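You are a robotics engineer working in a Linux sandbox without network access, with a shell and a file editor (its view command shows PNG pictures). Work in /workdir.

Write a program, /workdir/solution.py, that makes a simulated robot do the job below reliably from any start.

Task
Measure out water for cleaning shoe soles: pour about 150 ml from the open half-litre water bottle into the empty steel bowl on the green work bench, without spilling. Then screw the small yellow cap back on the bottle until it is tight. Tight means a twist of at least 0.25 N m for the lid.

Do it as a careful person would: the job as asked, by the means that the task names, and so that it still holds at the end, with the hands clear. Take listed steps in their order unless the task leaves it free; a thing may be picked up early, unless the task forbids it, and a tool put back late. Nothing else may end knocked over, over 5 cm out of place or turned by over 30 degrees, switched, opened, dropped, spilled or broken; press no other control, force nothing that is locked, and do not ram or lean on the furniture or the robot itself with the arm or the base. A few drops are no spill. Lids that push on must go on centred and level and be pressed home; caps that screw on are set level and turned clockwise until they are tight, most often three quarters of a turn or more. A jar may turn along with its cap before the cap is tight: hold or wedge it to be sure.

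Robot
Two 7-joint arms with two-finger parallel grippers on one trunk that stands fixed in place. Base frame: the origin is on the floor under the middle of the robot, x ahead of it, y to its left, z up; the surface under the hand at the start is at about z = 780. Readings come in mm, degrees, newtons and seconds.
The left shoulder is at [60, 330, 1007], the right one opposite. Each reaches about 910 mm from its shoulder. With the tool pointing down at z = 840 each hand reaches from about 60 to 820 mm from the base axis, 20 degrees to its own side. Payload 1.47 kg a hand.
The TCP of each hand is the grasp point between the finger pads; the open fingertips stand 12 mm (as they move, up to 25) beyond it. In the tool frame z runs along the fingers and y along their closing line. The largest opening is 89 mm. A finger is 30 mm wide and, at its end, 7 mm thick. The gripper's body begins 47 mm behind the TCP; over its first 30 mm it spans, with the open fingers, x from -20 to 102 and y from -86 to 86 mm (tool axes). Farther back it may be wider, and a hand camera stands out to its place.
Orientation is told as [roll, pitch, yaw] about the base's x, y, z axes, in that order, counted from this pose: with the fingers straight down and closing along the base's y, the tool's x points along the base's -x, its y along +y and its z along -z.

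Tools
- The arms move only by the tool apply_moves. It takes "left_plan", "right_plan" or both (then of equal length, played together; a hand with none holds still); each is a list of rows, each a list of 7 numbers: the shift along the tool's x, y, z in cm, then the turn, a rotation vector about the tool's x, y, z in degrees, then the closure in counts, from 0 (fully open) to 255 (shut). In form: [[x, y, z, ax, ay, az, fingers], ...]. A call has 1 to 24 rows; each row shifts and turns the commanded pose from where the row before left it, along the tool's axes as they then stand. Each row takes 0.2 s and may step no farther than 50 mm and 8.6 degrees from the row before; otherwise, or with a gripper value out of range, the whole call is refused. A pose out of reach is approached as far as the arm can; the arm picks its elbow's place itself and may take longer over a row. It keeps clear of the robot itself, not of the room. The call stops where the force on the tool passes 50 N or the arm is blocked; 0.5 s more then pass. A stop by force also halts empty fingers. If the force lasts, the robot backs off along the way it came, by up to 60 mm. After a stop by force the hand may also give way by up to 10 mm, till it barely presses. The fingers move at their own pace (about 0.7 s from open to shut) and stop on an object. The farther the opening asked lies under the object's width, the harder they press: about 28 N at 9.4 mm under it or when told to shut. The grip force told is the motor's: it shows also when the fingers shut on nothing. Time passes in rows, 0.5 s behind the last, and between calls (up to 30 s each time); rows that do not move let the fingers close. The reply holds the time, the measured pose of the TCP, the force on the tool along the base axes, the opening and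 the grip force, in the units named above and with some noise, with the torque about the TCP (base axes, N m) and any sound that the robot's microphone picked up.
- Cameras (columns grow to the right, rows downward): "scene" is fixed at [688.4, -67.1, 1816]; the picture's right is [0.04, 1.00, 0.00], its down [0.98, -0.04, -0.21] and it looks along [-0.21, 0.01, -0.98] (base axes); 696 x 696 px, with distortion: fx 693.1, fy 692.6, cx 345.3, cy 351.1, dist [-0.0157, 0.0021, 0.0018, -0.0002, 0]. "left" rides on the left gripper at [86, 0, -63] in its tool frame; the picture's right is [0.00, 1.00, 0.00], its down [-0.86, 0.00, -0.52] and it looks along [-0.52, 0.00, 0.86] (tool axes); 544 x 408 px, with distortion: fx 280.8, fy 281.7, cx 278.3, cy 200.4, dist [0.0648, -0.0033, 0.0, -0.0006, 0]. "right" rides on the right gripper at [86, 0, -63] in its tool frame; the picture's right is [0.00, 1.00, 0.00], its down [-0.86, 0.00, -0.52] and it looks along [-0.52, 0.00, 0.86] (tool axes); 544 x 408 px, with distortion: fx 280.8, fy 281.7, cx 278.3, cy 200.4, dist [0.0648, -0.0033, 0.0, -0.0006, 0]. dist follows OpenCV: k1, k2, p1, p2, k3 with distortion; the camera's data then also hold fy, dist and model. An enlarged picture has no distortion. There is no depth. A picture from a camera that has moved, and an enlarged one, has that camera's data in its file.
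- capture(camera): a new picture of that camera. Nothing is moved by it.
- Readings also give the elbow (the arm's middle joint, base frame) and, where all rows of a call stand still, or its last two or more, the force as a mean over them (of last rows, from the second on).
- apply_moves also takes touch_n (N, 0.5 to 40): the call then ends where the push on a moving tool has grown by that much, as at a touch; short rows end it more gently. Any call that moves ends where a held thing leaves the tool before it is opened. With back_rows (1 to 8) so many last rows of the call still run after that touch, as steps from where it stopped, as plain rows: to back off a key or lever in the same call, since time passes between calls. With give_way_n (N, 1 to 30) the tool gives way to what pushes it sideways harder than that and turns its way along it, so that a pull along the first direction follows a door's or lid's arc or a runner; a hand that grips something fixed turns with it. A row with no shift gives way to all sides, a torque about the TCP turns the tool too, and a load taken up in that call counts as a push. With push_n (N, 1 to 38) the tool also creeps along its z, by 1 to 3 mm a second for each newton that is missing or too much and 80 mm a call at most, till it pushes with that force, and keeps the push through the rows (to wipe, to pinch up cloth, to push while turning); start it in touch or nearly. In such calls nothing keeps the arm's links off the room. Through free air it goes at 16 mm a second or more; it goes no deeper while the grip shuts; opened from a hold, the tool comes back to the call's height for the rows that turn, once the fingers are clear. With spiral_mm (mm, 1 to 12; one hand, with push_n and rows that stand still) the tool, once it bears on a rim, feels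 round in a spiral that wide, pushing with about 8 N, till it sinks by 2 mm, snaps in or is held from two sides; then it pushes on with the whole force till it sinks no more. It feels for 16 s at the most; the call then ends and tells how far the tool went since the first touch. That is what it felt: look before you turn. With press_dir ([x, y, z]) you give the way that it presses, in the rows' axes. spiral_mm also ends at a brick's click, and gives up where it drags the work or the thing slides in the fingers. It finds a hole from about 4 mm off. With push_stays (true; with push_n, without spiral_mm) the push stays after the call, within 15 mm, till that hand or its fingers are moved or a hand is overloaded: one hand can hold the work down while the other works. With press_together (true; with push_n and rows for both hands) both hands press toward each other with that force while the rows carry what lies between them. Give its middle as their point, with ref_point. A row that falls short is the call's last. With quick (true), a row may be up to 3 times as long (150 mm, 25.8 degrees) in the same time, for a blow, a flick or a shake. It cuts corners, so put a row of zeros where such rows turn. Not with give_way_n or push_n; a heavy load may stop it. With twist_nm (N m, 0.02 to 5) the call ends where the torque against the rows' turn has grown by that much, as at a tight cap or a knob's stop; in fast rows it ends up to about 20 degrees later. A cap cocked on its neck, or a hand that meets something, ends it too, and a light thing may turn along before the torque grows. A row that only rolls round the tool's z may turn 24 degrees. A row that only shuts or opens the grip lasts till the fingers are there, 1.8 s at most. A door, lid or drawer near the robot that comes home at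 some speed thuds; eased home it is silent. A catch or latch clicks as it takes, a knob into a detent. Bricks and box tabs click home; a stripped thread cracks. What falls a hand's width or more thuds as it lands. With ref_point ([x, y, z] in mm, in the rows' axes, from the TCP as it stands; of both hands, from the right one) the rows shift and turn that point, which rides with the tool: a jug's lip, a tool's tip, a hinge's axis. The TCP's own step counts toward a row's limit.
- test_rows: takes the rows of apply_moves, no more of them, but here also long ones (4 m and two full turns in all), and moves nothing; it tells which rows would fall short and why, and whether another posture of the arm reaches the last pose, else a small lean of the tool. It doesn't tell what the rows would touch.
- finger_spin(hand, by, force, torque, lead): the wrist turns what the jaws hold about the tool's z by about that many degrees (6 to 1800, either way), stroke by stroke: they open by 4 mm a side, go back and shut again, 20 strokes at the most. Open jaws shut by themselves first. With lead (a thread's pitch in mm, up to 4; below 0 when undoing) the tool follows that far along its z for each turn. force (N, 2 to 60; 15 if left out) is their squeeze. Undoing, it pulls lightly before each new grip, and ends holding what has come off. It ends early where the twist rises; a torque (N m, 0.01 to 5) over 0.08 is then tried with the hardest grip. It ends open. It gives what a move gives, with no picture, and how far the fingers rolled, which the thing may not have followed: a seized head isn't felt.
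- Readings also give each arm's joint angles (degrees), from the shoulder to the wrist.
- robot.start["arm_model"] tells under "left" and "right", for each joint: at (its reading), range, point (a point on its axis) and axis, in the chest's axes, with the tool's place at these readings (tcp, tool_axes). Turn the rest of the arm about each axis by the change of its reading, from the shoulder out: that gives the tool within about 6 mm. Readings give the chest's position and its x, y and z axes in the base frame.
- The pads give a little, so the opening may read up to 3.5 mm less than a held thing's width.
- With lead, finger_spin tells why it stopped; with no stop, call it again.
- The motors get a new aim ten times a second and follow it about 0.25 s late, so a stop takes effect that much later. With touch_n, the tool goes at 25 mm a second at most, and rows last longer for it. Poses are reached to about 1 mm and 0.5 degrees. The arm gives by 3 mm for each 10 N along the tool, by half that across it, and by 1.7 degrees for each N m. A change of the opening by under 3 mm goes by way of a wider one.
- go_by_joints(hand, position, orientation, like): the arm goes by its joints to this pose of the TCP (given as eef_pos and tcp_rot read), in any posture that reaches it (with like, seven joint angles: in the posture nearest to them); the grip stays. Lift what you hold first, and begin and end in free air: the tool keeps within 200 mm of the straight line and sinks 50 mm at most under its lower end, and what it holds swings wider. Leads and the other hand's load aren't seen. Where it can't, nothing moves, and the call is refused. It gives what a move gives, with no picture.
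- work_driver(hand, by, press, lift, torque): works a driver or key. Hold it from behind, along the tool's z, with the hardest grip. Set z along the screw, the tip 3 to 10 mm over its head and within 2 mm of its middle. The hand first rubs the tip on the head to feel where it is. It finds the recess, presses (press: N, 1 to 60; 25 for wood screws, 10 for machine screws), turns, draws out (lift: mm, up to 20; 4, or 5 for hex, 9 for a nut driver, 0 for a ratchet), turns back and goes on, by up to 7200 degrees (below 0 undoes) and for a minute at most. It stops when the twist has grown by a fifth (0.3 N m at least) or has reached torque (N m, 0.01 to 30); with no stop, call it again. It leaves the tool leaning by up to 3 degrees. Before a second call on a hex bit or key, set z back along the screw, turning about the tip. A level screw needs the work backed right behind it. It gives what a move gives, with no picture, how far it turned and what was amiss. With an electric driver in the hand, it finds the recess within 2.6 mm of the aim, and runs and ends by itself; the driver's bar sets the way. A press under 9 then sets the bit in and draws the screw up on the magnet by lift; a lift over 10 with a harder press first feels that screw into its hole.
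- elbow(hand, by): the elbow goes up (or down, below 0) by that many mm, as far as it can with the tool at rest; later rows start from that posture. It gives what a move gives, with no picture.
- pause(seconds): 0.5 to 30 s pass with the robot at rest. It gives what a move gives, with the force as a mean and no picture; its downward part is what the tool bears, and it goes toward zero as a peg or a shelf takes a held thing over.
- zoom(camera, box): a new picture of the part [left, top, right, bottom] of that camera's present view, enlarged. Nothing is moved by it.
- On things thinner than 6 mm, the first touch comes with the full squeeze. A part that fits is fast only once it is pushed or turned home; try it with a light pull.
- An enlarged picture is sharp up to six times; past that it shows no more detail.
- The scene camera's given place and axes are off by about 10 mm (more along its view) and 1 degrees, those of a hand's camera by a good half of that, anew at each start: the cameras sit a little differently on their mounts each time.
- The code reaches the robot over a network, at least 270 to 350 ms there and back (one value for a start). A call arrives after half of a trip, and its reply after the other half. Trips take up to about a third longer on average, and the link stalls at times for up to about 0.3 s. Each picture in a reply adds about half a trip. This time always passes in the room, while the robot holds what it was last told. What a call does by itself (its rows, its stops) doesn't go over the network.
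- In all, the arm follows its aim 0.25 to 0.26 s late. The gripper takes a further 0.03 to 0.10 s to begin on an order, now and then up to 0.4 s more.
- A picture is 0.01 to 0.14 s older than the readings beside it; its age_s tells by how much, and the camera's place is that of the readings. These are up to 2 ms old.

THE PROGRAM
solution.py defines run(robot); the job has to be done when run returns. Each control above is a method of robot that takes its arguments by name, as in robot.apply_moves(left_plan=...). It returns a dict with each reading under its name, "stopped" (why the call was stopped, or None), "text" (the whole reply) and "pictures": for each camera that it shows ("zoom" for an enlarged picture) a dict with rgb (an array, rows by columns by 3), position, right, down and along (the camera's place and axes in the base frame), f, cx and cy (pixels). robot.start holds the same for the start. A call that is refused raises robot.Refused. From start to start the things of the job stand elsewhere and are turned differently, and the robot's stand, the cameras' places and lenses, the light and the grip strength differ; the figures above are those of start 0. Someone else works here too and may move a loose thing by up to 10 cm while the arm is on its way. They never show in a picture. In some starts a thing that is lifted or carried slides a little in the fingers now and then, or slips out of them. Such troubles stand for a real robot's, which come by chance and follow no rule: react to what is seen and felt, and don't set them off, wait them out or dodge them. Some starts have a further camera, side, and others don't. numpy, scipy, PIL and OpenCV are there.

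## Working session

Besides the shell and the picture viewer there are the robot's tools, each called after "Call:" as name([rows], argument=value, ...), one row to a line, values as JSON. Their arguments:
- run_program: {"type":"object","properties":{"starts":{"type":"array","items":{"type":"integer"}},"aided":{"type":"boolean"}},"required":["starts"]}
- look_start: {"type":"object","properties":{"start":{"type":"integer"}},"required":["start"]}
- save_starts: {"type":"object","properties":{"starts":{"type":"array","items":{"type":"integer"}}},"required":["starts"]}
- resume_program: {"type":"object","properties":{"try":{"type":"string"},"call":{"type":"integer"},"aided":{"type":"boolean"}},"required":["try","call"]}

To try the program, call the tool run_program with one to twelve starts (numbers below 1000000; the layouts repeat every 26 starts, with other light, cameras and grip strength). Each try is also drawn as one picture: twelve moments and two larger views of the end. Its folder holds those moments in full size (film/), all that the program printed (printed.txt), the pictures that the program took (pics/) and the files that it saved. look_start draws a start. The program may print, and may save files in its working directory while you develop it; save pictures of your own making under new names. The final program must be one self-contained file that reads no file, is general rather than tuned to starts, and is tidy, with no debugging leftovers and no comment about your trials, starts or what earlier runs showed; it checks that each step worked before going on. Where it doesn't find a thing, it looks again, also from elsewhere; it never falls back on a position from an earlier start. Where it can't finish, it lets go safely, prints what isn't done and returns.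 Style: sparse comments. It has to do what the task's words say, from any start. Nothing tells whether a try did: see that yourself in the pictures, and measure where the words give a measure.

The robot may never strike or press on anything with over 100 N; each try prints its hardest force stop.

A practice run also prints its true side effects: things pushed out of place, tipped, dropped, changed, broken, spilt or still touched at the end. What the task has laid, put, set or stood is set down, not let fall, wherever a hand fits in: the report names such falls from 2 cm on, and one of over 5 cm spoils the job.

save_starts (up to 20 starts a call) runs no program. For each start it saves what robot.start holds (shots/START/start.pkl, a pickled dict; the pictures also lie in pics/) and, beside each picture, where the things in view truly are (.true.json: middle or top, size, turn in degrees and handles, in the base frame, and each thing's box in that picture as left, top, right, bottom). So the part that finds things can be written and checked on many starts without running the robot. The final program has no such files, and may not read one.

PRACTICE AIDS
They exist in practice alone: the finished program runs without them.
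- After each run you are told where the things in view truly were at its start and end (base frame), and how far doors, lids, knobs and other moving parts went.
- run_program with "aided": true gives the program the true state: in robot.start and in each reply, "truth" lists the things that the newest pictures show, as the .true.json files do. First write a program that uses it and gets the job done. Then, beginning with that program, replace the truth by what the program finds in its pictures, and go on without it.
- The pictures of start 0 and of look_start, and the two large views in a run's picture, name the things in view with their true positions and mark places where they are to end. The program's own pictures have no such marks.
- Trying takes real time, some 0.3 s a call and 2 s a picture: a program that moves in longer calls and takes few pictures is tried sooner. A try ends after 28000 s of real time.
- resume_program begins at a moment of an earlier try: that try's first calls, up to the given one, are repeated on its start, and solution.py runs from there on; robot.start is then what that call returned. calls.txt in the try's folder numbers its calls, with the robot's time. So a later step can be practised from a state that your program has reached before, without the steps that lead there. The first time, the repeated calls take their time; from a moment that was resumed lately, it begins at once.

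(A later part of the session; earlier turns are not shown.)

```bash
cd /workdir && cp solution.py dev/solution_037.py && sed -n 520,1000p solution.py
```

```text
class Trouble(Exception):
    """A step can't be finished."""


class Setback(Trouble):
    """A step went wrong but may be tried again."""


def yawed(angle):
    return turn([0, 0, angle])


def aim(heading, pitch, roll=0.0):
    """Tool axes with the fingers pitched below this heading; the camera is underneath, or on top at roll 180."""
    return yawed(heading) @ turn([0, pitch - 90, 0]) @ FINGERS_DOWN @ yawed(roll)


def turn_of(axes):
    return Rotation.from_matrix(axes).as_rotvec(degrees=True)


def angle_of(axes):
    return norm(turn_of(axes))


def tilt_of(axes):
    return np.degrees(np.arccos(np.clip(axes[2, 2], -1, 1)))


def between(a, b, t):
    return a[0] + t * (b[0] - a[0]), a[1] @ turn(t * turn_of(a[1].T @ b[1]))


class Hand:
    """One arm. A pose is (place, axes), of the TCP or, while a thing is held, of that thing."""

    def __init__(self, robot, name):
        self.robot, self.name, self.shoulder = robot, name, SHOULDER[name]
        self.mount, self.closure = Mount(), OPEN
        self.sight = robot.start["pictures"][name]
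        self.hold(None)
        self.read(robot.start)
        self.ordered = self.measured

    def read(self, reply):
        axes = Rotation.from_euler("xyz", reply[self.name + "_tcp_rot"], degrees=True).as_matrix() @ FINGERS_DOWN
        self.measured = np.array(reply[self.name + "_eef_pos"], float), axes
        self.opening, self.elbow = reply[self.name + "_opening"], np.array(reply[self.name + "_elbow"], float)
        self.wrist_roll = reply[self.name + "_joint angles"][6]

    def hold(self, width, pose=None):
        """Notes that a thing of this width is held at this pose, or with None that nothing is."""
        self.width, self.load = width, (np.zeros(3), np.eye(3))
        if width:
            place, axes = self.measured
            self.load = (pose[0] - place) @ axes, axes.T @ pose[1]
        self.first_load = self.load

    def pose(self, tool=None):
        place, axes = tool or self.measured
        return place + axes @ self.load[0], axes @ self.load[1]

    def tool_for(self, pose):
        axes = pose[1] @ self.load[1].T
        return pose[0] - axes @ self.load[0], axes

    def plan(self, tools):
        rows, (place, axes) = [], self.ordered
        for to_place, to_axes in tools:
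            row = [*(to_place - place) @ axes / 10, *turn_of(axes.T @ to_axes)]
            rows.append([*map(float, row), self.closure])
            place, axes = to_place, to_axes
        return {self.name + "_plan": rows}

    def reaches(self, *poses):
        reply = self.robot.test_rows(**self.plan([self.tool_for(pose) for pose in poses]))
        return not any("fall short" in key for key in reply)

    def settle(self, reply, tool):
        """Takes in the reply to a move toward this tool pose; tells whether the hand got there."""
        self.read(reply)
        there = norm(tool[0] - self.measured[0]) < 6 and angle_of(tool[1].T @ self.measured[1]) < 3
        exact = there and not reply["stopped"] and not any("out of reach" in key for key in reply)
        self.ordered = between(tool, self.measured, 0.3 if exact else 1)
        if self.width and abs(self.opening - self.width) > 6:
            self.hold(None)
            raise Setback(f"the {self.name} hand lost its hold")
        return there and not reply["stopped"]

    def try_go(self, place, axes=None, mm=40.0, degrees=7.5, **options):
        """Moves in a straight line, easing in and out, at no more than these steps a row."""
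        start = self.pose(self.ordered)
        end = np.array(place, float), start[1] if axes is None else axes
        rows = max(1.5 * norm(end[0] - start[0]) / mm, 1.5 * angle_of(start[1].T @ end[1]) / degrees, 1)
        calls = int(np.ceil(rows / 24))
        t = np.linspace(0, 1, int(np.ceil(rows / calls)) + 1)[1:]
        for call in range(calls):
            tools = [self.tool_for(between(start, end, (call + s) / calls)) for s in t * t * (3 - 2 * t)]
            if not self.settle(self.robot.apply_moves(**self.plan(tools), **options), tools[-1]):
                return False
        return True

    def go(self, place, axes=None, **pace):
        if not self.try_go(place, axes, **pace) and not self.try_go(place, axes, **pace):
            raise Setback(f"the {self.name} arm can't get where it should")

    def lower(self, mm, force):
        """Goes down slowly by up to that much; tells whether it ended at a touch."""
        place, axes = self.ordered
        tools = [(place - depth * UP, axes) for depth in np.linspace(0, mm, min(int(mm / 0.7), 24) + 1)[1:]]
        reply = self.robot.apply_moves(**self.plan(tools), touch_n=force)
        self.settle(reply, tools[-1])
        return bool(reply["stopped"])

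    def feel_in(self, force, radius):
        """Feels round in a spiral, pressing down, till the held thing sinks."""
        reply = self.robot.apply_moves(**self.plan([self.ordered] * 2), push_n=force, spiral_mm=radius,
                                       press_dir=(-UP @ self.ordered[1]).tolist())
        self.settle(reply, self.ordered)
        self.ordered = self.measured

    def spin(self, by, **options):
        """Turns a cap along its thread; gives how far the fingers rolled and the twist that stopped them."""
        reply = self.robot.finger_spin(hand=self.name, by=by, lead=float(np.copysign(SCREWED, by)), **options)
        self.settle(reply, self.ordered)
        self.ordered = self.measured
        why = reply["stopped"] or ""
        slipping = re.search(r"at about ([\d.]+) N m", why)
        twist = options.get("torque", 0) if "torque asked for" in why else float(slipping[1]) if slipping else 0
        return reply.get("fingers rolled", 0), twist

    def by_joints(self, place, axes, like):
        angles = Rotation.from_matrix(axes @ FINGERS_DOWN).as_euler("xyz", degrees=True)
        goal = dict(hand=self.name, position=list(place), orientation=angles.tolist())
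        for posture in ({"like": like}, {}):
            with suppress(self.robot.Refused):
                if self.settle(self.robot.go_by_joints(**goal, **posture), (np.array(place, float), axes)):
                    return
        self.go(*self.pose((np.array(place, float), axes)))

    def grip(self, closure):
        self.hold(None)
        self.closure = closure
        self.settle(self.robot.apply_moves(**self.plan([self.ordered])), self.ordered)

    def weigh(self, seconds):
        reply = self.robot.pause(seconds=seconds)
        self.settle(reply, self.ordered)
        return -reply[self.name + "_mean force"][2]

    def look(self):
        return View(self.robot.capture(camera=self.name)["pictures"][self.name], self.mount, self.opening)

    def look_at_fingertips(self, below=0):
        whole = View(self.sight, self.mount, self.opening)
        u, v = whole.project(whole.tcp + whole.tool @ (30 * UP - below * UP @ self.measured[1])).astype(int).tolist()
        reply = self.robot.zoom(camera=self.name, box=[u - 120, v - 90, u + 120, v + 90])
        return View(reply["pictures"]["zoom"], self.mount, self.opening)

    def hide_in(self, view):
        """Leaves this arm out of the other hand's view."""
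        place, axes = self.measured
        points = 25 * UP, -100 * UP, LENS_AT + [20, 0, 0], -290 * UP, circle(-76, self.wrist_roll) - 247 * UP
        tip, palm, camera, flange, wrist = place + np.array(points) @ axes.T
        for a, b, radius in ((tip, palm, 45), (palm, flange, 50), (palm, camera, 28), (flange, wrist, 55),
                             (wrist, self.elbow, 70)):
            view.hide_bar(a, b, radius)

    def see_load(self, view, model, edges, foot_below, ahead, up, size, **options):
        """Measures anew how the held thing sits in the fingers; tells whether the view showed it."""
        view.clear[:] = 1
        self.measured = view.tcp, view.tool
        place, axes = view.tcp + view.tool @ self.first_load[0], view.tool @ self.first_load[1]
        shifts = np.stack(np.meshgrid(ahead, (-0.7, 0, 0.7), up), -1).reshape(-1, 3) @ axes.T
        foot, axis, share = fit_model(view, model, edges, place - foot_below * axes[:, 2], axes[:, 2], shifts,
                                      (3, 3, 3), size, **options)
        if share > 0.4:
            hinge = np.cross(axes[:, 2], axis)
            axes = turn(hinge * np.degrees(np.arcsin(norm(hinge))) / (norm(hinge) + 1e-9)) @ axes
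            self.load = (foot + foot_below * axis - view.tcp) @ view.tool, view.tool.T @ axes
        return share > 0.4

    def slide(self):
        """How far the held thing has moved since it was gripped: ahead, aside and up, and by what angle."""
        (place, axes), (first_place, first_axes) = self.load, self.first_load
        return *(place - first_place) @ first_axes, angle_of(first_axes.T @ axes)


class Job:
    def __init__(self, robot):
        self.robot = robot
        self.left, self.right = Hand(robot, "left"), Hand(robot, "right")
        self.bench = Bench()
        self.bottle = self.bowl = self.cap = self.label = self.full_weight = None
        self.watching = self.firm = self.upturned = False
        self.poured = 0.0
        self.to_do = ["pouring 150 ml into the bowl", "screwing the cap on"]

    # Looking

    def survey(self):
        views = []
        for hand in (self.left, self.right):
            pictures, places = [self.robot.start["pictures"][hand.name]], [hand.measured[0]]
            if hand.opening < 85:
                hand.grip(OPEN)
                pictures, places = [], []
            side = np.sign(hand.shoulder[1])
            for outward, pitch in ((0, 66), (55, 52), (0, 80)):
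                hand.go([400, side * (200 + outward), 1150], aim(side * outward, pitch))
                pictures.append(hand.look().picture)
                places.append(hand.measured[0])
                hand.mount, share = calibrate(pictures, places, hand.opening)
                if share > 0.8:
                    break
            views += [View(picture, hand.mount, hand.opening) for picture in pictures]
        self.bench.see_top(views)
        places = []
        for find, name in ((find_bottle, "bottle"), (find_bowl, "bowl"), (find_cap, "cap")):
            place = find(views, self.bench.margin > 0)
            places.append(self.search(find, name) if place is None else place)
        self.bottle, self.bowl, self.cap = places
        views.append(self.watch(self.bowl))
        self.bench.see_top(views[-1:])
        for view in views:
            for place, radius, height in zip(places, (BOTTLE_R, BOWL_R, CAP_R), (BOTTLE_H, BOWL_H, CAP_H)):
                view.hide_bar(at_height(place, 0), at_height(place, height), radius + 12)
        self.bench.see_clutter(views)

    def watch(self, target, station=LOOKOUT):
        """The right camera's view of a place from high up, without what the left arm and its load cover."""
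        hand = self.right
        if not self.watching:
            hand.by_joints([540, -280, 1300], aim(45, 25, 180), [-13, -23, 0, 112, 60, 63, -74])
            self.watching = True
        way = target - station[:2]
        heading = np.clip(azimuth(way), -20, 95)
        pitch = np.clip(np.degrees(np.arctan2(station[2] - 700, way @ circle(1, heading)[:2])) - 28, 15, 75)
        pose = station, aim(heading, pitch, 180)
        if norm(pose[0] - hand.measured[0]) > 5 or angle_of(pose[1].T @ hand.measured[1]) > 5:
            hand.try_go(*hand.pose(pose))
        view = hand.look()
        self.left.hide_in(view)
        if self.left.width:
            place, axes = self.left.pose()
            view.hide_bar(place - GRASP_H * axes[:, 2], place + (BOTTLE_H - GRASP_H - 20) * axes[:, 2], BOTTLE_R + 4)
        return view

    def station_near(self, target):
        """A station from which the right camera looks over the left hand, while that is low."""
        way = target - self.right.shoulder
        return at_height(self.right.shoulder + way / norm(way) * np.clip(norm(way) - 330, 420, 680), 600)

    def look_round(self, find, near):
        if self.right.width:
            self.put_cap_down()
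        looks = []
        if near is not None:
            stations = [self.station_near(near)] if self.left.width else []
            looks = [(near, station) for station in stations + [LOOKOUT, SECOND_LOOKOUT]]
        looks += [(np.array(target), LOOKOUT) for target in ((700, 150), (750, -250), (400, 100), (450, -250))]
        for target, station in looks:
            view = self.watch(target, station)
            self.bench.see_top([view])
            zones = [(self.bench.margin > 0) & (norm(GRID - target) < radius) for radius in (130, 600)]
            place = first_found(find([view], zone) for zone in zones)
            if place is not None:
                return place

    def search(self, find, name, near=None):
        """Looks for a thing where it was last seen, then all over the bench, then with the left arm drawn back."""
        place = self.look_round(find, near)
        if place is None and self.left.width:
            self.leave_bottle(self.left)
            place = self.look_round(find, near)
        if place is None:
            raise Trouble(f"the {name} is nowhere to be seen")
        return place

    # Room on the bench

    def heights(self, radius):
        """Plan of the tallest thing within a radius of each cell, the bottle left out."""
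        return np.maximum.reduce([CLUTTER_H * grown(self.bench.clutter, radius),
                                  BOWL_H * (norm(GRID - self.bowl) < BOWL_R + radius),
                                  CAP_H * (norm(GRID - self.cap) < CAP_R + radius) * (self.right.width is None)])

    def lift_needed(self, places, headings):
        """How far the held bottle must be off the bench at these places for it and the camera to pass."""
        camera = np.asarray(places)[..., :2] - circle(93, headings)[..., :2]
        return np.maximum(look_up(self.heights(BOTTLE_R + 12), places), look_up(self.heights(38), camera) - 24)

    @staticmethod
    def heading_at(hand, place):
        return azimuth(place - hand.shoulder) + 10 * np.sign(hand.shoulder[1])

    @staticmethod
    def handy(hand, place):
        return abs(norm(place - hand.shoulder) - 680) < 170

    def can_stand(self, places, headings):
        return (self.lift_needed(places, headings) <= 0) & (look_up(self.bench.margin, places) > 55)

    def free_spot(self, hand, cost):
        """The cheapest place to stand the bottle that is free and well on the bench."""
        free = self.can_stand(GRID, self.heading_at(hand, GRID)) & self.handy(hand, GRID) & self.handy(self.left, GRID)
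        cost = cost + 0.2 * norm(GRID - self.bottle) + 100 * ramp(self.bench.margin, 100, 55)
        cost += 60 * (self.heights(BOTTLE_R + 45) > 0) + 1e4 * ~free
        if cost.min() >= 1e4:
            raise Trouble("there is no free place for the bottle")
        return cheapest(cost)

    def route(self, hand, start, end, headings):
        """The halfway point of a short way that needs the least lift, and the lift for each half."""
        detours = patch(*np.eye(3)[:2], 200, 20)[:, :2]
        corners = (start + end) / 2 + detours
        ways = np.concatenate([np.linspace(start, corners, 20), np.linspace(corners, end, 20)])
        lifts = self.lift_needed(ways, np.linspace(*headings, 40)[:, None]).reshape(2, 20, -1).max(1)
        barred = (norm(detours) > 0) & ~(self.handy(hand, corners) & (look_up(self.bench.margin, corners) > 45))
        length = norm(corners - start) + norm(corners - end) + 0.1 * norm(detours)
        best = np.argmin(12 * lifts.max(0) + length + 1e4 * barred)
        return corners[best], lifts[:, best]

    # The bottle

    def grasp_heading(self, hand):
        """A heading from which the hand can take the bottle by its side, or None."""
        middle, blocked = at_height(self.bottle, GRASP_H), self.heights(38)
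        back = np.arange(0, 121, 15.0)

        def cost(heading):
            camera = self.bottle - (93 + 0.9 * back[:, None]) * circle(1, heading)[:2]
            return 10 * max(0, (look_up(blocked, camera) - 24 - 0.42 * back).max()) + abs(heading - headings[0])

        headings = self.heading_at(hand, self.bottle) + np.array([0, -10, 10, -20, 20, -35, 35, -50, 50])
        for heading in sorted(headings, key=cost):
            axes = aim(heading, GRASP_PITCH)
            if hand.reaches((middle - 200 * axes[:, 2], axes), (middle + 4 * axes[:, 2], axes)):
                return heading

    def close_in(self, hand, heading, distances):
        """Goes in on the standing bottle, looking at each distance, and grips it; False if it isn't there."""
        axes = aim(heading, GRASP_PITCH)
        for back in distances:
            hand.go(at_height(self.bottle, GRASP_H) - back * axes[:, 2], axes, mm=min(40, 10 + back / 4))
            view = hand.look()
            view.clear[:] = 1
            seen = locate([view], bottle_curves, any_edges, self.bottle, 12 + back / 8, 0.42 + back / 1500)
            if seen is None:
                return False
            shift, self.bottle = norm(seen - self.bottle), seen
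        if shift > 1.5:
            hand.go(at_height(self.bottle, GRASP_H) - 2 * axes[:, 2], axes, mm=5)
        hand.grip(SHUT)
        if abs(hand.opening - 2 * SQUEEZE * BOTTLE_R) > 5:
            hand.grip(OPEN)
            return False
        hand.hold(hand.opening, (at_height(self.bottle, GRASP_H), yawed(heading)))
        self.label, self.firm = Label(view, at_height(self.bottle, 0)), True
        return True

    def take_bottle(self, hand):
        hand.closure = OPEN
        for _ in range(5):
            if hand is self.right:
                hand.by_joints([600, -330, 1120], aim(-15, 30), [0, -10, 0, 125, -85, 10, -90])
                self.watching = False
            else:
                hand.by_joints([690, 200, 1140], aim(0, 12), [11, 1, 0, 110, -132, 14, -45])
            heading = self.grasp_heading(hand)
            if heading is not None and self.close_in(hand, heading, (200, 110, 55, 2)):
                return
            self.leave_bottle(hand)
            if heading is None and hand is self.right:
                raise Trouble("the bottle is out of reach")
            if heading is None:
                self.fetch_bottle()
            self.bottle = self.search(find_bottle, "bottle", self.bottle)
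        raise Trouble("the bottle can't be gripped")

    def retake_bottle(self):
        self.leave_bottle(self.left)
        if not self.right.width:
            self.bottle = self.search(find_bottle, "bottle", self.bottle)
        self.take_bottle(self.left)

    def fetch_bottle(self):
        """The right hand brings the bottle within the left one's reach."""
        if self.right.width:
            self.put_cap_down()
        try:
            self.take_bottle(self.right)
            far = ramp(norm(GRID - self.left.shoulder), 780, 850)
            self.stand_bottle(self.right, self.free_spot(self.right, 200 * far))
        except Setback as setback:
            print(f"Trying again: {setback}.")
        self.leave_bottle(self.right)

    def leave_bottle(self, hand):
        """Stands the bottle if it is held, lets go and draws the hand back."""
        if hand.closure == SHUT:
            self.bottle = hand.measured[0][:2]
        if hand.width and self.off_bench(hand):
            try:
                self.set_upright(hand)
                self.stand_bottle(hand, self.free_spot(hand, 0))
            except Trouble:
                if hand.width:
                    self.set_down(hand)
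        hand.grip(OPEN)
        place, axes = hand.measured
        if place[2] < BENCH + OVER_BOTTLE:
            room = np.clip(norm(place[:2] - hand.shoulder) - 400, 90, 200)
            for back, up in ((14, 50), (90, 125), (room, 205)):
                hand.try_go(place - circle(back, azimuth(axes[:, 2])) + up * UP, mm=25)
        if hand is self.left:
            if self.watching:
                self.right.try_go(LOOKOUT)
            hand.go([400, 250, 1150], aim(0, 66))

    def recover(self, setback):
        """Stands a lifted bottle after a setback, so that the arm takes it again in a fresh posture."""
        print(f"Trying again: {setback}.")
        if self.left.width and self.off_bench(self.left):
            with suppress(Setback):
                self.leave_bottle(self.left)

    def see_bottle(self, hand):
        """Measures how the bottle sits in the hand, and notes whether that is still a good hold."""
        view = hand.look()
        seen = hand.see_load(view, gripped_bottle_curves, label_edges, GRASP_H, np.arange(-9, 25, 1.5),
                             np.arange(-62, 12, 2), 0.55, tilts=range(-36, 37, 4), likeness=self.label.likeness(view))
        ahead, _, up, tilt = hand.slide()
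        self.firm = seen and abs(ahead) < 11 and abs(up) < MOST_SLIDE and tilt < 15

    def lift(self, hand, height):
        """Brings the bottle's middle up to this height, gripping it anew where it has slid far and can stand."""
        for _ in range(6):
            place, axes = hand.pose()
            if not self.firm and tilt_of(axes) < 20 and self.can_stand(place, azimuth(axes[:, 0])):
                self.set_down(hand)
                self.grip_anew(hand)
            elif place[2] > height - 4:
                return
            hand.go([*hand.pose()[0][:2], height], mm=8)
            self.see_bottle(hand)
        raise Setback("the bottle keeps sliding down")

    def move_bottle(self, hand, place, axes):
        """Moves the lifted bottle, stopping to lift it again where it slides down onto the bench."""
        for _ in range(5):
            arrived = hand.try_go(place, axes, degrees=5, touch_n=3.5)
            self.see_bottle(hand)
            if hand.pose()[0][2] < place[2] - 4:
                self.lift(hand, place[2])
            elif arrived:
                return
        raise Setback("the bottle can't be brought where it should be")

    def carry(self, hand, place, heading, go_on=None):
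        """Takes the bottle to a place, upright and low over the bench; False if go_on() halts it on the way."""
        start, axes = hand.pose()
        first = azimuth(axes[:, 0])
        corner, lifts = self.route(hand, start[:2], place, (first, heading))
        for goal, heading, lift in zip((corner, place), ((first + heading) / 2, heading), lifts):
            height = BENCH + GRASP_H + CLEARANCE + lift
            self.lift(hand, height)
            self.move_bottle(hand, np.r_[goal, height], yawed(heading))
            self.bottle = goal
            if go_on and not go_on():
                return False
        return True

    @staticmethod
    def off_bench(hand):
        return hand.pose()[0][2] > BENCH + GRASP_H + 5

    def set_down(self, hand):
        place, axes = hand.pose()
        hand.try_go(at_height(place, GRASP_H + 9), yawed(azimuth(axes[:, 0])), degrees=3, touch_n=3.5)
```

```bash
cd /workdir && sed -n 1000,1470p solution.py
```

```text
        hand.try_go(at_height(place, GRASP_H + 9), yawed(azimuth(axes[:, 0])), degrees=3, touch_n=3.5)
        if not (hand.lower(15, 2.5) or hand.lower(16, 2.5)):
            print("The bench wasn't felt under the bottle.")
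        self.bottle = hand.pose()[0][:2]

    def stand_bottle(self, hand, place):
        self.carry(hand, place, self.heading_at(hand, place))
        self.set_down(hand)

    def grip_anew(self, hand):
        """Lets the set-down bottle stand by itself and takes it again, square in the fingers."""
        heading = azimuth(hand.pose()[1][:, 0])
        hand.grip(OPEN)
        if not self.close_in(hand, heading, (4,)):
            raise Setback("the bottle isn't between the fingers")

    # Pouring

    @staticmethod
    def tipped(tip, heading, tilt):
        return turn(tilt * circle(1, tip + 90)) @ yawed(heading)

    def can_pour(self, middle, tip, heading):
        return self.left.reaches(*[(middle, self.tipped(tip, heading, tilt)) for tilt in (0, 30, 60, 90)])

    def pouring_stance(self, shunned_tips):
        """Where to hold the bottle's middle beside the bowl, the way to tip it and the hand's heading."""
        way = azimuth(self.bowl - self.left.shoulder)
        stances = []
        for round_by in (120, 110, 100, 90, 80, 65, 50):
            tip = way + round_by
            strain = 120 - round_by + 40 * (round_by < 110)  # under 110 the forearm's roll nears its end
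            for across in (90, 78, 65, 50):
                for short in (25, 45, 5):
                    place = self.bowl - (circle(np.sqrt(140 ** 2 - short ** 2), tip) + circle(short, tip - 90))[:2]
                    cost = strain + 2 * (90 - across) + abs(short - 30) + sum(40 * (abs(shunned_tips - tip) < 4))
                    stances.append((place, tip, tip - across, cost))
        places, tips, headings, costs = (np.array(column) for column in zip(*stances))
        lifts = np.maximum(*(self.lift_needed(places - circle(back, tips)[:, :2], headings) for back in (0, 50)))
        costs = costs + 3 * lifts + 30 * ramp(look_up(self.bench.margin, places), 50, 20)
        for i in np.argsort(costs):
            stance = at_height(places[i], GRASP_H + CLEARANCE + lifts[i]), tips[i], headings[i]
            if self.can_pour(*stance):
                return stance
        raise Trouble("the bowl is out of reach")

    def bowl_stays(self):
        view = self.watch(self.bowl, self.station_near(self.bowl))
        seen = locate([view], bowl_curves, pale_edges, self.bowl, 24, 0.6)
        return seen is not None and norm(seen - self.bowl) < 14

    def weigh_bottle(self, seconds):
        """The weight of the upright bottle, taken again if it has slid down meanwhile."""
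        hand = self.left
        for _ in range(3):
            height = hand.pose()[0][2]
            weight = hand.weigh(seconds)
            self.see_bottle(hand)
            if hand.pose()[0][2] > height - 5:
                return weight
            self.lift(hand, height)
        raise Setback("the bottle keeps sliding down")

    def pour_from(self, middle, tip, heading):
        """Tips the bottle step by step, weighing what has left it, as long as the bowl and the hold stay good."""
        hand = self.left
        surplus = (self.full_weight - FLOW_WEIGHT) / N_PER_ML
        dry_tilt = FLOW_TILT + (self.poured - surplus) / ML_PER_DEGREE - 8
        for tilt in (dry_tilt / 2, dry_tilt):
            self.move_bottle(hand, middle, self.tipped(tip, heading, tilt))
        for _ in range(9):
            missing = AIMED_ML - self.poured
            if missing < CLOSE_ML or not self.firm or not self.bowl_stays():
                break
            tilt = FLOW_TILT + (self.poured + 0.7 * missing - surplus) / ML_PER_DEGREE
            hand.go(middle, self.tipped(tip, heading, min(tilt, 95)), degrees=0.9)
            hand.weigh(4)
            weighed = (self.full_weight - hand.weigh(10 if missing > 80 else 18)) / N_PER_ML
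            self.see_bottle(hand)
            by_tilt = ML_PER_DEGREE * (tilt_of(hand.pose()[1]) - FLOW_TILT)
            surplus += 0.6 * (weighed - by_tilt - surplus)
            self.poured = max(self.poured, by_tilt + surplus)
        self.set_upright(hand)

    def set_upright(self, hand):
        middle, axes = hand.pose()
        tilt, hinge = tilt_of(axes), np.cross(UP, axes[:, 2])
        if tilt > 15:
            hand.go(middle, turn(-15 * hinge / norm(hinge)) @ axes, degrees=2.5)
            self.move_bottle(hand, middle, turn(-tilt * hinge / norm(hinge)) @ axes)

    def pour(self):
        hand, tip, shunned_tips = self.left, np.nan, []
        for _ in range(10):
            try:
                if not hand.width:
                    self.retake_bottle()
                self.set_upright(hand)
                middle, tip, heading = stance = self.pouring_stance(np.array(shunned_tips))
                if not self.carry(hand, middle[:2], heading, self.bowl_stays):
                    self.bowl = self.search(find_bowl, "bowl", self.bowl)
                    continue
                if not self.firm or not self.can_pour(*stance):
                    self.stand_bottle(hand, self.free_spot(hand, 0))
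                    self.grip_anew(hand)
                    continue
                if self.full_weight is None:
                    self.full_weight = self.weigh_bottle(30)
                    if self.full_weight < 2.5:
                        raise Trouble("the bottle holds too little water")
                self.pour_from(*stance)
                if self.poured > AIMED_ML - CLOSE_ML:
                    self.poured = (self.full_weight - self.weigh_bottle(25)) / N_PER_ML
                    if self.poured > WANTED_ML - 2 * CLOSE_ML:
                        print(f"Poured {self.poured:.0f} ml by weight.")
                        return
            except Setback as setback:
                shunned_tips.append(tip)
                self.recover(setback)
        raise Trouble("the water can't be measured out")

    # Taking the cap

    def point_down(self):
        if self.watching:
            self.right.try_go(self.right.pose((LOOKOUT, self.right.measured[1]))[0])
        self.right.by_joints([500, -400, 1130], aim(-9, 90, 180), [-9, -5, 0, 96, 0, 89, 0])
        self.watching = False

    def raise_right(self, height=OVER_BOTTLE):
        place = self.right.pose()[0]
        if place[2] < BENCH + height - 5:
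            self.right.try_go(at_height(place, height), mm=25)

    def crowded(self, bottle):
        """Whether the left hand, holding the bottle there, is in the right one's way to the cap."""
        left = circle(1, self.heading_at(self.left, bottle))[..., :2]
        way = self.cap - self.right.shoulder
        right = [self.cap - back * way / norm(way) for back in np.linspace(0, max(100, norm(way) - 620), 3)]
        return np.min([norm(bottle - back * left - point) for back in range(0, 301, 75) for point in right], 0) < 215

    @staticmethod
    def cap_grasp(foot, heading, lean):
        """The tool pose that takes a level cap with the fingertips just above its lower edge."""
        axes, slant = aim(heading, 90 - lean, 180), np.radians(abs(lean))
        place = foot - axes @ [-min(lean / 4, 15), 0, FINGER_REACH - 3.8 * slant]
        place[2] = foot[2] + 2.5 - 1.4 * slant + FINGER_REACH * np.cos(slant) + 15 * np.sin(slant)
        return place, axes

    def clash(self, tools):
        """How deep the hand would reach into other things at each of these tool poses."""
        tops = np.maximum(self.heights(12), BOTTLE_H * (norm(GRID - self.bottle) < BOTTLE_R + 25))
        points = np.array([place + HAND_OUTLINE @ axes.T for place, axes in tools])
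        under = BENCH + look_up(tops, points) * (norm(points[..., :2] - self.cap) > 30)
        return np.maximum((under - points[..., 2]).max(1), 0)

    def way_to_cap(self):
        """Heading and lean of the best grasp that the right hand can reach."""
        hand = self.right
        way = azimuth(self.cap - hand.shoulder)
        ways = np.array([(yaw, lean) for yaw in (0, 40, -41, 80, -81) for lean in (0, 6, 12, 18, 24, 30, 45, 60)])
        tools = [self.cap_grasp(at_height(self.cap, 0), way + yaw, lean) for yaw, lean in ways]
        clashes = self.clash(tools)
        wrists = np.array([place - 270 * axes[:, 2] for place, axes in tools])
        cramped = ramp(norm(wrists[:, :2] - hand.shoulder), 340, 240)
        for i in np.argsort(abs(ways) @ [0.2, 1] + 5 * clashes + 40 * cramped):
            place, axes = tools[i][0] + circle(8, way), tools[i][1]
            if clashes[i] < CLUTTER_H and hand.reaches((place + OVER_BOTTLE * UP, axes), (place, axes)):
                return way + ways[i, 0], ways[i, 1]
        raise Trouble("the cap is out of reach")

    def flipping_heading(self, spot):
        """A heading at which the right hand can turn the cap over at this place, or None."""
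        hand = self.right
        if abs(norm(spot - hand.shoulder) - 590) > 75:
            return None
        steps = (OVER_BOTTLE, FLIPPING_LEAN), (0, FLIPPING_LEAN), (10, 15), (10, FLIPPING_LEAN - 90), (90, 0)
        for heading in azimuth(spot - hand.shoulder) + np.array([0, 90, 60, 30]):
            tools = [self.cap_grasp(at_height(spot, height), heading, lean) for height, lean in steps]
            roomy = look_up(self.bench.margin, spot + np.outer((-35, 35), circle(1, heading)[:2])).min() > 35
            if roomy and not self.clash(tools).any() and hand.reaches(*map(hand.pose, tools)):
                return heading

    def take_cap(self, heading, lean):
        """Goes down on the cap, looking on the way, and grips it; False if it doesn't lie as expected."""
        hand, expected = self.right, (self.cap, self.upturned)
        hand.closure = AJAR

        def hover(height):
            place, axes = self.cap_grasp(at_height(self.cap, 0), heading, lean)
            hand.go(place + height * UP, axes, mm=min(40, 8 + height / 3))

        hover(OVER_BOTTLE)
        for height in (110, 35, 0):
            hover(height)
            view, near = hand.look(), norm(GRID - self.cap) < 130
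            seen = find_cap([view], near)
            if height == 110 and seen is None:
                seen = find_cap_on_side([view], near)
                if seen is not None and norm(seen - self.cap) < 25:
                    self.cap = seen
                    self.topple_cap(heading, lean)
                return False
            if height == 110:
                self.upturned = shows_hollow(view, seen)
            self.cap = self.cap if seen is None else seen
            if norm(self.cap - expected[0]) > 25 or self.upturned != expected[1]:
                return False
        hover(0)
        return self.grip_cap(at_height(self.cap, 0), heading)

    def grip_cap(self, place, heading):
        hand = self.right
        hand.grip(SHUT)
        if abs(hand.opening - 2 * CAP_R + 1) > 3:
            hand.grip(AJAR)
            return False
        hand.hold(hand.opening, (place, yawed(heading)))
        hand.go(place + 20 * UP, mm=8)
        return True

    def pass_cap(self, spot, heading):
        """Takes the held cap over a place, no higher than the things on the way ask."""
        hand = self.right
        place, axes = hand.pose()
        for height in np.clip(place[2] - BENCH, (25, 80, OVER_BOTTLE), OVER_BOTTLE):
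            ends = (at_height(place, height - 15), axes), (at_height(spot, height - 15), yawed(heading))
            if not self.clash([hand.tool_for(between(*ends, t)) for t in np.linspace(0, 1, 20)]).any():
                break
        self.raise_right(height)
        hand.go(at_height(spot, height), yawed(heading), mm=25)
        self.cap = spot

    def lay_cap(self, height, axes=None):
        """Sets the cap down by touch, from a little over this height, and loosens the fingers."""
        hand = self.right
        hand.try_go(at_height(self.cap, height + 20), axes, mm=25, degrees=5)
        hand.try_go(at_height(self.cap, height + 6), mm=8, touch_n=2.5)
        hand.lower(12, 2.5)
        hand.grip(ROUND_CAP)

    def put_cap_down(self):
        """Lays the held cap on a roomy place well on the bench; an upturned one where it can be turned over."""
        hand = self.right
        reach = norm(GRID - hand.shoulder)
        cost = 0.2 * norm(GRID - self.cap) + 600 * ramp(reach, 680, 780) + 1e3 * (reach < 530)
        cost += 500 * ramp(self.bench.margin, 220, 40) + 300 * ramp(norm(GRID - self.bottle), 300, 120)
        cost += 100 * (self.heights(130) > 0) + 1e3 * (self.heights(50) > 0) + 1e3 * self.upturned * (reach > 645)
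        for attempt in range(8):
            spot = cheapest(cost)
            cost += 1e3 * (norm(GRID - spot) < 50)
            if self.upturned and attempt < 6 and self.flipping_heading(spot) is None:
                continue
            for heading in azimuth(spot - hand.shoulder) + np.array([0, -40, 40]):
                over, down = ((at_height(spot, height), yawed(heading)) for height in (OVER_BOTTLE, 0))
                if not self.clash([hand.tool_for(down)]).any() and hand.reaches(over, down):
                    self.pass_cap(spot, heading)
                    self.lay_cap(0)
                    self.raise_right()
                    return
        raise Trouble("there is no room for the cap")

    def flip_cap(self, heading):
        """Stands the held, upturned cap on its side, grips it anew and lays it over on its open end."""
        hand = self.right
        place, axes = hand.pose()
        hand.hold(hand.width, (place + CAP_H / 2 * UP, axes))
        self.lay_cap(CAP_R, yawed(heading) @ turn([0, 90, 0]))
        middle, axes = at_height(self.cap, CAP_R), aim(heading, 45, 180)
        hand.go(middle - axes @ [1, 0, FINGER_REACH - 4.5], axes, mm=8, degrees=5)
        if self.grip_cap(middle, heading):
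            self.lay_cap(10, yawed(heading) @ turn([0, 75, 0]))
            self.upturned = False
        hand.try_go(*self.cap_grasp(at_height(self.cap, 90), heading, 0))

    def topple_cap(self, heading, lean):
        """Squares up a cap that stands on its side between the fingers, then leans or pushes it over."""
        hand = self.right

        def hover(height, aside=0):
            foot = at_height(self.cap, height) + circle(aside, heading + 90)
            return hand.try_go(*self.cap_grasp(foot, heading, lean), mm=8, touch_n=4)

        if hover(38) and hover(8):
            hand.grip(SHUT)
            if hand.opening > 1.6 * CAP_R:
                hand.hold(hand.opening, (at_height(self.cap, CAP_R), yawed(heading)))
                hand.try_go(at_height(self.cap, CAP_R + 20), mm=8)
                self.lay_cap(CAP_R, yawed(heading) @ turn([0, np.copysign(45, lean - 20), 0]))
            else:
                hand.grip(AJAR)
                hover(20)
                hover(20, 44)
        hand.try_go(hand.measured[0] + 80 * UP)

    def get_cap(self):
        """Picks the cap up, ready for the neck; or, where it lies upturned or far off, first puts that right."""
        if self.upturned:
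            self.leave_bottle(self.left)
        self.point_down()
        heading = self.flipping_heading(self.cap) if self.upturned else None
        if heading is not None:
            if self.take_cap(heading, FLIPPING_LEAN):
                self.flip_cap(heading)
            return False
        heading, lean = self.way_to_cap()
        astray = self.upturned or lean > SEATING_LEAN
        if astray:
            self.leave_bottle(self.left)
        if self.take_cap(heading, lean) and astray:
            self.put_cap_down()
        return bool(self.right.width)

    # Capping

    def see_cap(self, height):
        """Measures how the cap sits in the fingers, and gives the enlarged view of it and the neck below."""
        view, steps = self.right.look_at_fingertips(height / 2), np.linspace(-9, 9, 29)
        seen = self.right.see_load(view, cap_curves, yellow_edges, 0, steps, steps, 0.15)
        return view

    def seat_cap(self):
        """Sets the held cap level on the neck; tells whether it went down over the lip."""
        hand, neck = self.right, self.bottle
        heading = azimuth(neck - hand.shoulder)
        for height, aside in ((24, 10), (6, 0)):
            hand.go(at_height(neck - circle(aside, heading)[:2], BOTTLE_H + height), yawed(heading), mm=25)
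            seen = locate([self.see_cap(height)], collar_curves, yellow_edges, neck, 6 + aside / 2, 0.5)
            neck = neck if seen is None else seen
        hand.go(at_height(neck, BOTTLE_H + 3), yawed(heading), mm=4, degrees=2)
        touched = hand.lower(15, 3.0)
        if touched and self.cap_depth() < SEATED - 2:
            hand.feel_in(6, 4)
        return touched and abs(self.cap_depth() - SEATED) < 2.5

    def cap_depth(self):
        return BENCH + BOTTLE_H - self.right.pose()[0][2]

    def cap_gap(self, neck):
        """How far the cap on the neck is seen to be from its screwed-down place, or None."""
        view = self.right.look_at_fingertips()
        view.clear[:] = 1
        collar = locate([view], collar_rim_curves, yellow_edges, neck, 6, 0.5)
        top = locate([view], cap_top_curves, yellow_edges, neck, 6, 0.5)
        return None if collar is None or top is None else norm(top - collar)

    def tighten(self):
        """Screws the seated cap down; tells whether it held the twist twice running and is seen to be down."""
        hand = self.right
        neck = hand.pose()[0][:2]
        heading = azimuth(neck - hand.shoulder)
        hand.grip(ROUND_CAP)
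        rolled, held = 0.0, 0
        for _ in range(4):
            foot = at_height(neck, BOTTLE_H - SEATED - min(rolled / 120, SCREWED))
            hand.go(*self.cap_grasp(foot, heading, 0), mm=5)
            turned, twist = hand.spin(450 if held == 0 else 60, torque=TWIST_NM)
            rolled += turned
            held = 0 if twist < TIGHT_NM else 1 if twist == TWIST_NM and turned > 25 else held + 1
            if held == 2 or rolled > 700:
                break
        gap = self.cap_gap(neck)
        return held == 2 and (rolled > 180 if gap is None else gap < 1.9)

    def undo_cap(self):
        hand = self.right
        hand.spin(-720)
        if abs(hand.opening - 2 * CAP_R) > 5:
            raise Trouble("the cap is stuck askew")
        place, axes = hand.measured
        hand.closure = SHUT
        hand.hold(hand.opening, (place - (FINGER_REACH + 2.5) * UP, yawed(azimuth(axes[:, 0]))))

    def capping_cost(self, penalty):
        """How unfit each cell is for capping the bottle there."""
        near, far = CAPPING_REACH
        reach = norm(GRID - self.right.shoulder)
        return 40 * ramp(reach, far - 60, far) + penalty * ((reach < near) | (reach > far))

    def fetch_cap(self):
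        """Finds the cap, stands the bottle out of the way and goes for the cap; tells whether it is held ready."""
        seen = self.look_round(find_cap, self.cap)
        self.cap = self.search(find_cap_on_side, "cap", self.cap) if seen is None else seen
        if not self.left.width and (not self.upturned or norm(self.bottle - self.cap) < 150):
            self.retake_bottle()
        if self.left.width and (self.off_bench(self.left) or self.crowded(self.bottle)):
            self.stand_bottle(self.left, self.free_spot(self.left, self.capping_cost(400) + 1e4 * self.crowded(GRID)))
            self.grip_anew(self.left)
        return self.get_cap()

    def lift_cap_clear(self):
        """Takes the held cap high enough for the bottle to pass beneath, drawing it in no more than the reach asks."""
        hand = self.right
        place, axes = hand.pose()
        way = azimuth(place[:2] - hand.shoulder)
        places = [at_height(place - circle(inward, way), BOTTLE_H + 85) for inward in range(0, 151, 30)]
        hand.go(next((high for high in places if hand.reaches((high, axes))), places[-1]), mm=25)

    def steady_bottle(self):
        """Has the left hand hold the bottle on the bench, within the right one's reach."""
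        if not self.left.width:
            self.retake_bottle()
        if not self.right.width:
            raise Setback("the cap was put down to look for the bottle")
        near, far = CAPPING_REACH
        if self.off_bench(self.left) or not near - 10 < norm(self.bottle - self.right.shoulder) < far + 10:
            spot = self.free_spot(self.left, self.capping_cost(1e4))
            self.lift_cap_clear()
            self.stand_bottle(self.left, spot)
            self.grip_anew(self.left)

    def cap_bottle(self):
        misses = 0
        for _ in range(20):
            try:
                if self.right.width and (self.upturned or misses >= 2):
                    self.free_hands()
                if not self.right.width:
                    misses = 0
                if self.right.width or self.fetch_cap():
                    self.raise_right()
                    self.steady_bottle()
                    misses += 1
                    if self.seat_cap():
                        if self.tighten():
                            print("The cap is screwed down tight.")
                            return
                        self.undo_cap()
            except Setback as setback:
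                self.recover(setback)
            self.raise_right()
        raise Trouble("the cap won't go on")

    # The whole job

    def clear_right(self):
        if (self.right.width or 0) > 3 * CAP_R:
            self.leave_bottle(self.right)
        self.raise_right(BOTTLE_H + 85)
        if not self.right.width:
            self.point_down()

    def free_hands(self):
        self.leave_bottle(self.left)
        if self.right.width:
            self.put_cap_down()

    def let_go(self):
        for step in (self.clear_right, self.free_hands):
            try:
                step()
            except (Trouble, self.robot.Refused) as trouble:
                print(f"While letting go: {trouble}.")

    def run(self):
        self.survey()
        self.take_bottle(self.left)
        self.pour()
        self.to_do.pop(0)
        self.cap_bottle()
        self.to_do.pop(0)


def run(robot):
    job = Job(robot)
    try:
        job.run()
    except (Trouble, robot.Refused) as trouble:
        print(f"Not done: {' and '.join(job.to_do)}, because {trouble}.")
    finally:
        job.let_go()
```

Call:
run_program(starts=[130,131,132,133,134,135,136,137,138,139,140,141])

```text
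start 130: the program ran to its end; ended at 363 s after 111 calls; force stops 0; side effects: none; picture: runs/037_start130/film.png
truly, at the start (base frame, mm): water bottle middle [715.0, -131.0, 886.0], turned 179.0 degrees; steel water bowl middle [362.0, 180.0, 813.0], turned 24.0 degrees; lid middle [420.0, -180.0, 786.0], turned -90.0 degrees
truly, at the end (base frame, mm): water bottle middle [497.0, 22.0, 886.0], turned 179.0 degrees; steel water bowl middle [362.0, 180.0, 813.0], turned 24.0 degrees; lid middle [497.0, 22.0, 990.0], turned 16.0 degrees; sole brush middle [646.0, -280.0, 797.0], turned -70.0 degrees; left small cupboard door middle [824.0, 259.0, 1002.0], turned to 0.0 degrees (shut 0.0, open 112.0)
truly, parts that move: left small cupboard door turns from 0 (shut) to 112 (open) degrees: 0 at the start, 0 to 0 on the way, 0 at the end; right small cupboard door turns from 0 (shut) to 112 (open) degrees: 0 at the start, 0 to 0 on the way, 0 at the end; right bench drawer slides from 0 (shut) to 330 (open) mm: 0 at the start, 0 to 0 on the way, 0 at the end
Poured 157 ml by weight.
The cap is screwed down tight.

start 131: the program ran to its end; ended at 337 s after 112 calls; force stops 0; side effects: none; picture: runs/037_start131/film.png
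truly, at the start (base frame, mm): water bottle middle [747.0, -64.0, 886.0], turned -141.0 degrees; steel water bowl middle [882.0, 200.0, 813.0], turned -45.0 degrees
truly, at the end (base frame, mm): water bottle middle [614.0, -140.0, 886.0], turned -165.0 degrees; steel water bowl middle [882.0, 200.0, 813.0], turned -45.0 degrees; lid middle [614.0, -140.0, 990.0], turned -5.0 degrees
truly, parts that move: left small cupboard door turns from 0 (shut) to 112 (open) degrees: 0 at the start, 0 to 0 on the way, 0 at the end; right small cupboard door turns from 0 (shut) to 112 (open) degrees: 0 at the start, 0 to 0 on the way, 0 at the end; right bench drawer slides from 0 (shut) to 330 (open) mm: 0 at the start, 0 to 0 on the way, 0 at the end
Poured 141 ml by weight.
The cap is screwed down tight.

start 132: the program ran to its end; ended at 373 s after 130 calls; force stops 0; side effects: none; picture: runs/037_start132/film.png
truly, at the start (base frame, mm): water bottle middle [846.0, 141.0, 886.0], turned 156.0 degrees; steel water bowl middle [893.0, 307.0, 813.0], turned 67.0 degrees
truly, at the end (base frame, mm): water bottle middle [666.0, -166.0, 886.0], turned 135.0 degrees; steel water bowl middle [893.0, 307.0, 813.0], turned 67.0 degrees; lid middle [666.0, -166.0, 990.0], turned -2.0 degrees
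truly, parts that move: right bench drawer slides from 0 (shut) to 330 (open) mm: 0 at the start, 0 to 0 on the way, 0 at the end; right small cupboard door turns from 0 (shut) to 112 (open) degrees: 0 at the start, 0 to 0 on the way, 0 at the end; middle bench drawer slides from 0 (shut) to 330 (open) mm: 0 at the start, 0 to 0 on the way, 0 at the end; left small cupboard door turns from 0 (shut) to 112 (open) degrees: 0 at the start, 0 to 0 on the way, 0 at the end
Poured 155 ml by weight.
The cap is screwed down tight.

start 133: the program ran to its end; ended at 353 s after 129 calls; force stops 0; side effects: none; picture: runs/037_start133/film.png
truly, at the start (base frame, mm): water bottle middle [672.0, 14.0, 886.0], turned 158.0 degrees; steel water bowl middle [772.0, 251.0, 813.0], turned -71.0 degrees
truly, at the end (base frame, mm): water bottle middle [669.0, -166.0, 886.0], turned 136.0 degrees; steel water bowl middle [772.0, 251.0, 813.0], turned -71.0 degrees; lid middle [669.0, -166.0, 990.0], turned -3.0 degrees; sole brush middle [764.0, -280.0, 797.0], turned -70.0 degrees
truly, parts that move: right bench drawer slides from 0 (shut) to 330 (open) mm: 0 at the start, 0 to 0 on the way, 0 at the end; right small cupboard door turns from 0 (shut) to 112 (open) degrees: 0 at the start, 0 to 0 on the way, 0 at the end; middle bench drawer slides from 0 (shut) to 330 (open) mm: 0 at the start, 0 to 0 on the way, 0 at the end; left small cupboard door turns from 0 (shut) to 112 (open) degrees: 0 at the start, 0 to 0 on the way, 0 at the end
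Poured 144 ml by weight.
The cap is screwed down tight.

start 134: the program ran to its end; ended at 436 s after 156 calls; force stops 0; side effects: none; picture: runs/037_start134/film.png
truly, at the start (base frame, mm): water bottle middle [823.0, 54.0, 886.0], turned 76.0 degrees; steel water bowl middle [605.0, 208.0, 813.0], turned 9.0 degrees
truly, at the end (base frame, mm): water bottle middle [622.0, -154.0, 886.0], turned 44.0 degrees; steel water bowl middle [605.0, 208.0, 813.0], turned 9.0 degrees; lid middle [622.0, -154.0, 990.0], turned -1.0 degrees; sole brush middle [722.0, -230.0, 797.0], turned -70.0 degrees
truly, parts that move: left small cupboard door turns from 0 (shut) to 112 (open) degrees: 0 at the start, 0 to 0 on the way, 0 at the end; right small cupboard door turns from 0 (shut) to 112 (open) degrees: 0 at the start, 0 to 0 on the way, 0 at the end; right bench drawer slides from 0 (shut) to 330 (open) mm: 0 at the start, 0 to 0 on the way, 0 at the end
Poured 155 ml by weight.
The cap is screwed down tight.

start 135: the program ran to its end; ended at 336 s after 102 calls; force stops 0; side effects: none; picture: runs/037_start135/film.png
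truly, at the start (base frame, mm): water bottle middle [901.0, 124.0, 886.0], turned -45.0 degrees; steel water bowl middle [790.0, 297.0, 813.0], turned 99.0 degrees
truly, at the end (base frame, mm): water bottle middle [625.0, -17.0, 886.0], turned -67.0 degrees; steel water bowl middle [790.0, 297.0, 813.0], turned 99.0 degrees; lid middle [625.0, -17.0, 990.0], turned 18.0 degrees
truly, parts that move: left small cupboard door turns from 0 (shut) to 112 (open) degrees: 0 at the start, 0 to 0 on the way, 0 at the end; middle bench drawer slides from 0 (shut) to 330 (open) mm: 0 at the start, 0 to 0 on the way, 0 at the end; right bench drawer slides from 0 (shut) to 330 (open) mm: 0 at the start, 0 to 0 on the way, 0 at the end; right small cupboard door turns from 0 (shut) to 112 (open) degrees: 0 at the start, 0 to 0 on the way, 0 at the end
Poured 150 ml by weight.
The cap is screwed down tight.

start 136: the program ran to its end; ended at 344 s after 115 calls; force stops 0; side effects: none; picture: runs/037_start136/film.png
truly, at the start (base frame, mm): water bottle middle [626.0, -310.0, 886.0], turned -110.0 degrees; steel water bowl middle [643.0, 136.0, 813.0], turned 169.0 degrees
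truly, at the end (base frame, mm): water bottle middle [595.0, 21.0, 886.0], turned -96.0 degrees; steel water bowl middle [643.0, 136.0, 813.0], turned 169.0 degrees; lid middle [595.0, 21.0, 990.0], turned 19.0 degrees
truly, parts that move: left small cupboard door turns from 0 (shut) to 112 (open) degrees: 0 at the start, 0 to 0 on the way, 0 at the end; right bench drawer slides from 0 (shut) to 330 (open) mm: 0 at the start, 0 to 0 on the way, 0 at the end; right small cupboard door turns from 0 (shut) to 112 (open) degrees: 0 at the start, 0 to 0 on the way, 0 at the end
Poured 150 ml by weight.
The cap is screwed down tight.

start 137: the program ran to its end; ended at 333 s after 101 calls; force stops 0; side effects: none; picture: runs/037_start137/film.png
truly, at the start (base frame, mm): water bottle middle [818.0, -110.0, 886.0], turned -38.0 degrees; steel water bowl middle [735.0, 160.0, 813.0], turned -136.0 degrees
truly, at the end (base frame, mm): water bottle middle [621.0, -25.0, 886.0], turned -38.0 degrees; steel water bowl middle [735.0, 160.0, 813.0], turned -136.0 degrees; lid middle [621.0, -25.0, 990.0], turned 21.0 degrees
truly, parts that move: left small cupboard door turns from 0 (shut) to 112 (open) degrees: 0 at the start, 0 to 0 on the way, 0 at the end; right bench drawer slides from 0 (shut) to 330 (open) mm: 0 at the start, 0 to 0 on the way, 0 at the end; right small cupboard door turns from 0 (shut) to 112 (open) degrees: 0 at the start, 0 to 0 on the way, 0 at the end; middle bench drawer slides from 0 (shut) to 330 (open) mm: 0 at the start, 0 to 0 on the way, 0 at the end
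Poured 165 ml by weight.
The cap is screwed down tight.

start 138: the program ran to its end; ended at 439 s after 161 calls; force stops 0; side effects: none; picture: runs/037_start138/film.png
truly, at the start (base frame, mm): water bottle middle [701.0, -60.0, 886.0], turned -79.0 degrees; steel water bowl middle [707.0, 271.0, 813.0], turned 56.0 degrees
truly, at the end (base frame, mm): water bottle middle [665.0, -148.0, 886.0], turned -74.0 degrees; steel water bowl middle [707.0, 271.0, 813.0], turned 56.0 degrees; lid middle [665.0, -148.0, 990.0], turned 18.0 degrees
truly, parts that move: right bench drawer slides from 0 (shut) to 330 (open) mm: 0 at the start, 0 to 0 on the way, 0 at the end; right small cupboard door turns from 0 (shut) to 112 (open) degrees: 0 at the start, 0 to 0 on the way, 0 at the end; middle bench drawer slides from 0 (shut) to 330 (open) mm: 0 at the start, 0 to 0 on the way, 0 at the end; left small cupboard door turns from 0 (shut) to 112 (open) degrees: 0 at the start, 0 to 0 on the way, 0 at the end
The bench wasn't felt under the bottle.
Poured 150 ml by weight.
Trying again: the right hand lost its hold.
The cap is screwed down tight.

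start 139: the program ran to its end; ended at 377 s after 118 calls; force stops 0; side effects: none; picture: runs/037_start139/film.png
truly, at the start (base frame, mm): water bottle middle [858.0, 50.0, 886.0], turned -83.0 degrees; steel water bowl middle [743.0, 485.0, 813.0], turned 170.0 degrees
truly, at the end (base frame, mm): water bottle middle [668.0, -155.0, 886.0], turned -104.0 degrees; steel water bowl middle [743.0, 485.0, 813.0], turned 170.0 degrees; lid middle [668.0, -155.0, 990.0], turned 4.0 degrees
truly, parts that move: right bench drawer slides from 0 (shut) to 330 (open) mm: 0 at the start, 0 to 0 on the way, 0 at the end; right small cupboard door turns from 0 (shut) to 112 (open) degrees: 0 at the start, 0 to 0 on the way, 0 at the end; left small cupboard door turns from 0 (shut) to 112 (open) degrees: 0 at the start, 0 to 0 on the way, 0 at the end; middle bench drawer slides from 0 (shut) to 330 (open) mm: 0 at the start, 0 to 0 on the way, 0 at the end
Poured 146 ml by weight.
The cap is screwed down tight.

start 140: the program ran to its end; ended at 351 s after 114 calls; force stops 0; side effects: none; picture: runs/037_start140/film.png
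truly, at the start (base frame, mm): water bottle middle [786.0, 237.0, 886.0], turned -29.0 degrees; steel water bowl middle [689.0, 498.0, 813.0], turned -129.0 degrees
truly, at the end (base frame, mm): water bottle middle [665.0, -147.0, 886.0], turned -60.0 degrees; steel water bowl middle [689.0, 498.0, 813.0], turned -129.0 degrees; lid middle [665.0, -147.0, 990.0], turned 0.0 degrees
truly, parts that move: middle bench drawer slides from 0 (shut) to 330 (open) mm: 0 at the start, 0 to 0 on the way, 0 at the end; right bench drawer slides from 0 (shut) to 330 (open) mm: 0 at the start, 0 to 0 on the way, 0 at the end; left small cupboard door turns from 0 (shut) to 112 (open) degrees: 0 at the start, 0 to 0 on the way, 0 at the end; right small cupboard door turns from 0 (shut) to 112 (open) degrees: 0 at the start, 0 to 0 on the way, 0 at the end
Poured 140 ml by weight.
The cap is screwed down tight.

start 141: the program ran to its end; ended at 369 s after 136 calls; force stops 0; side effects: none; picture: runs/037_start141/film.png
truly, at the start (base frame, mm): water bottle middle [809.0, -50.0, 886.0], turned -109.0 degrees; steel water bowl middle [726.0, 232.0, 813.0], turned 120.0 degrees
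truly, at the end (base frame, mm): water bottle middle [698.0, -214.0, 886.0], turned -136.0 degrees; steel water bowl middle [726.0, 232.0, 813.0], turned 120.0 degrees; lid middle [698.0, -214.0, 990.0], turned -2.0 degrees
truly, parts that move: right bench drawer slides from 0 (shut) to 330 (open) mm: 0 at the start, 0 to 0 on the way, 0 at the end; right small cupboard door turns from 0 (shut) to 112 (open) degrees: 0 at the start, 0 to 0 on the way, 0 at the end; middle bench drawer slides from 0 (shut) to 330 (open) mm: 0 at the start, 0 to 0 on the way, 0 at the end
Poured 136 ml by weight.
The cap is screwed down tight.
```

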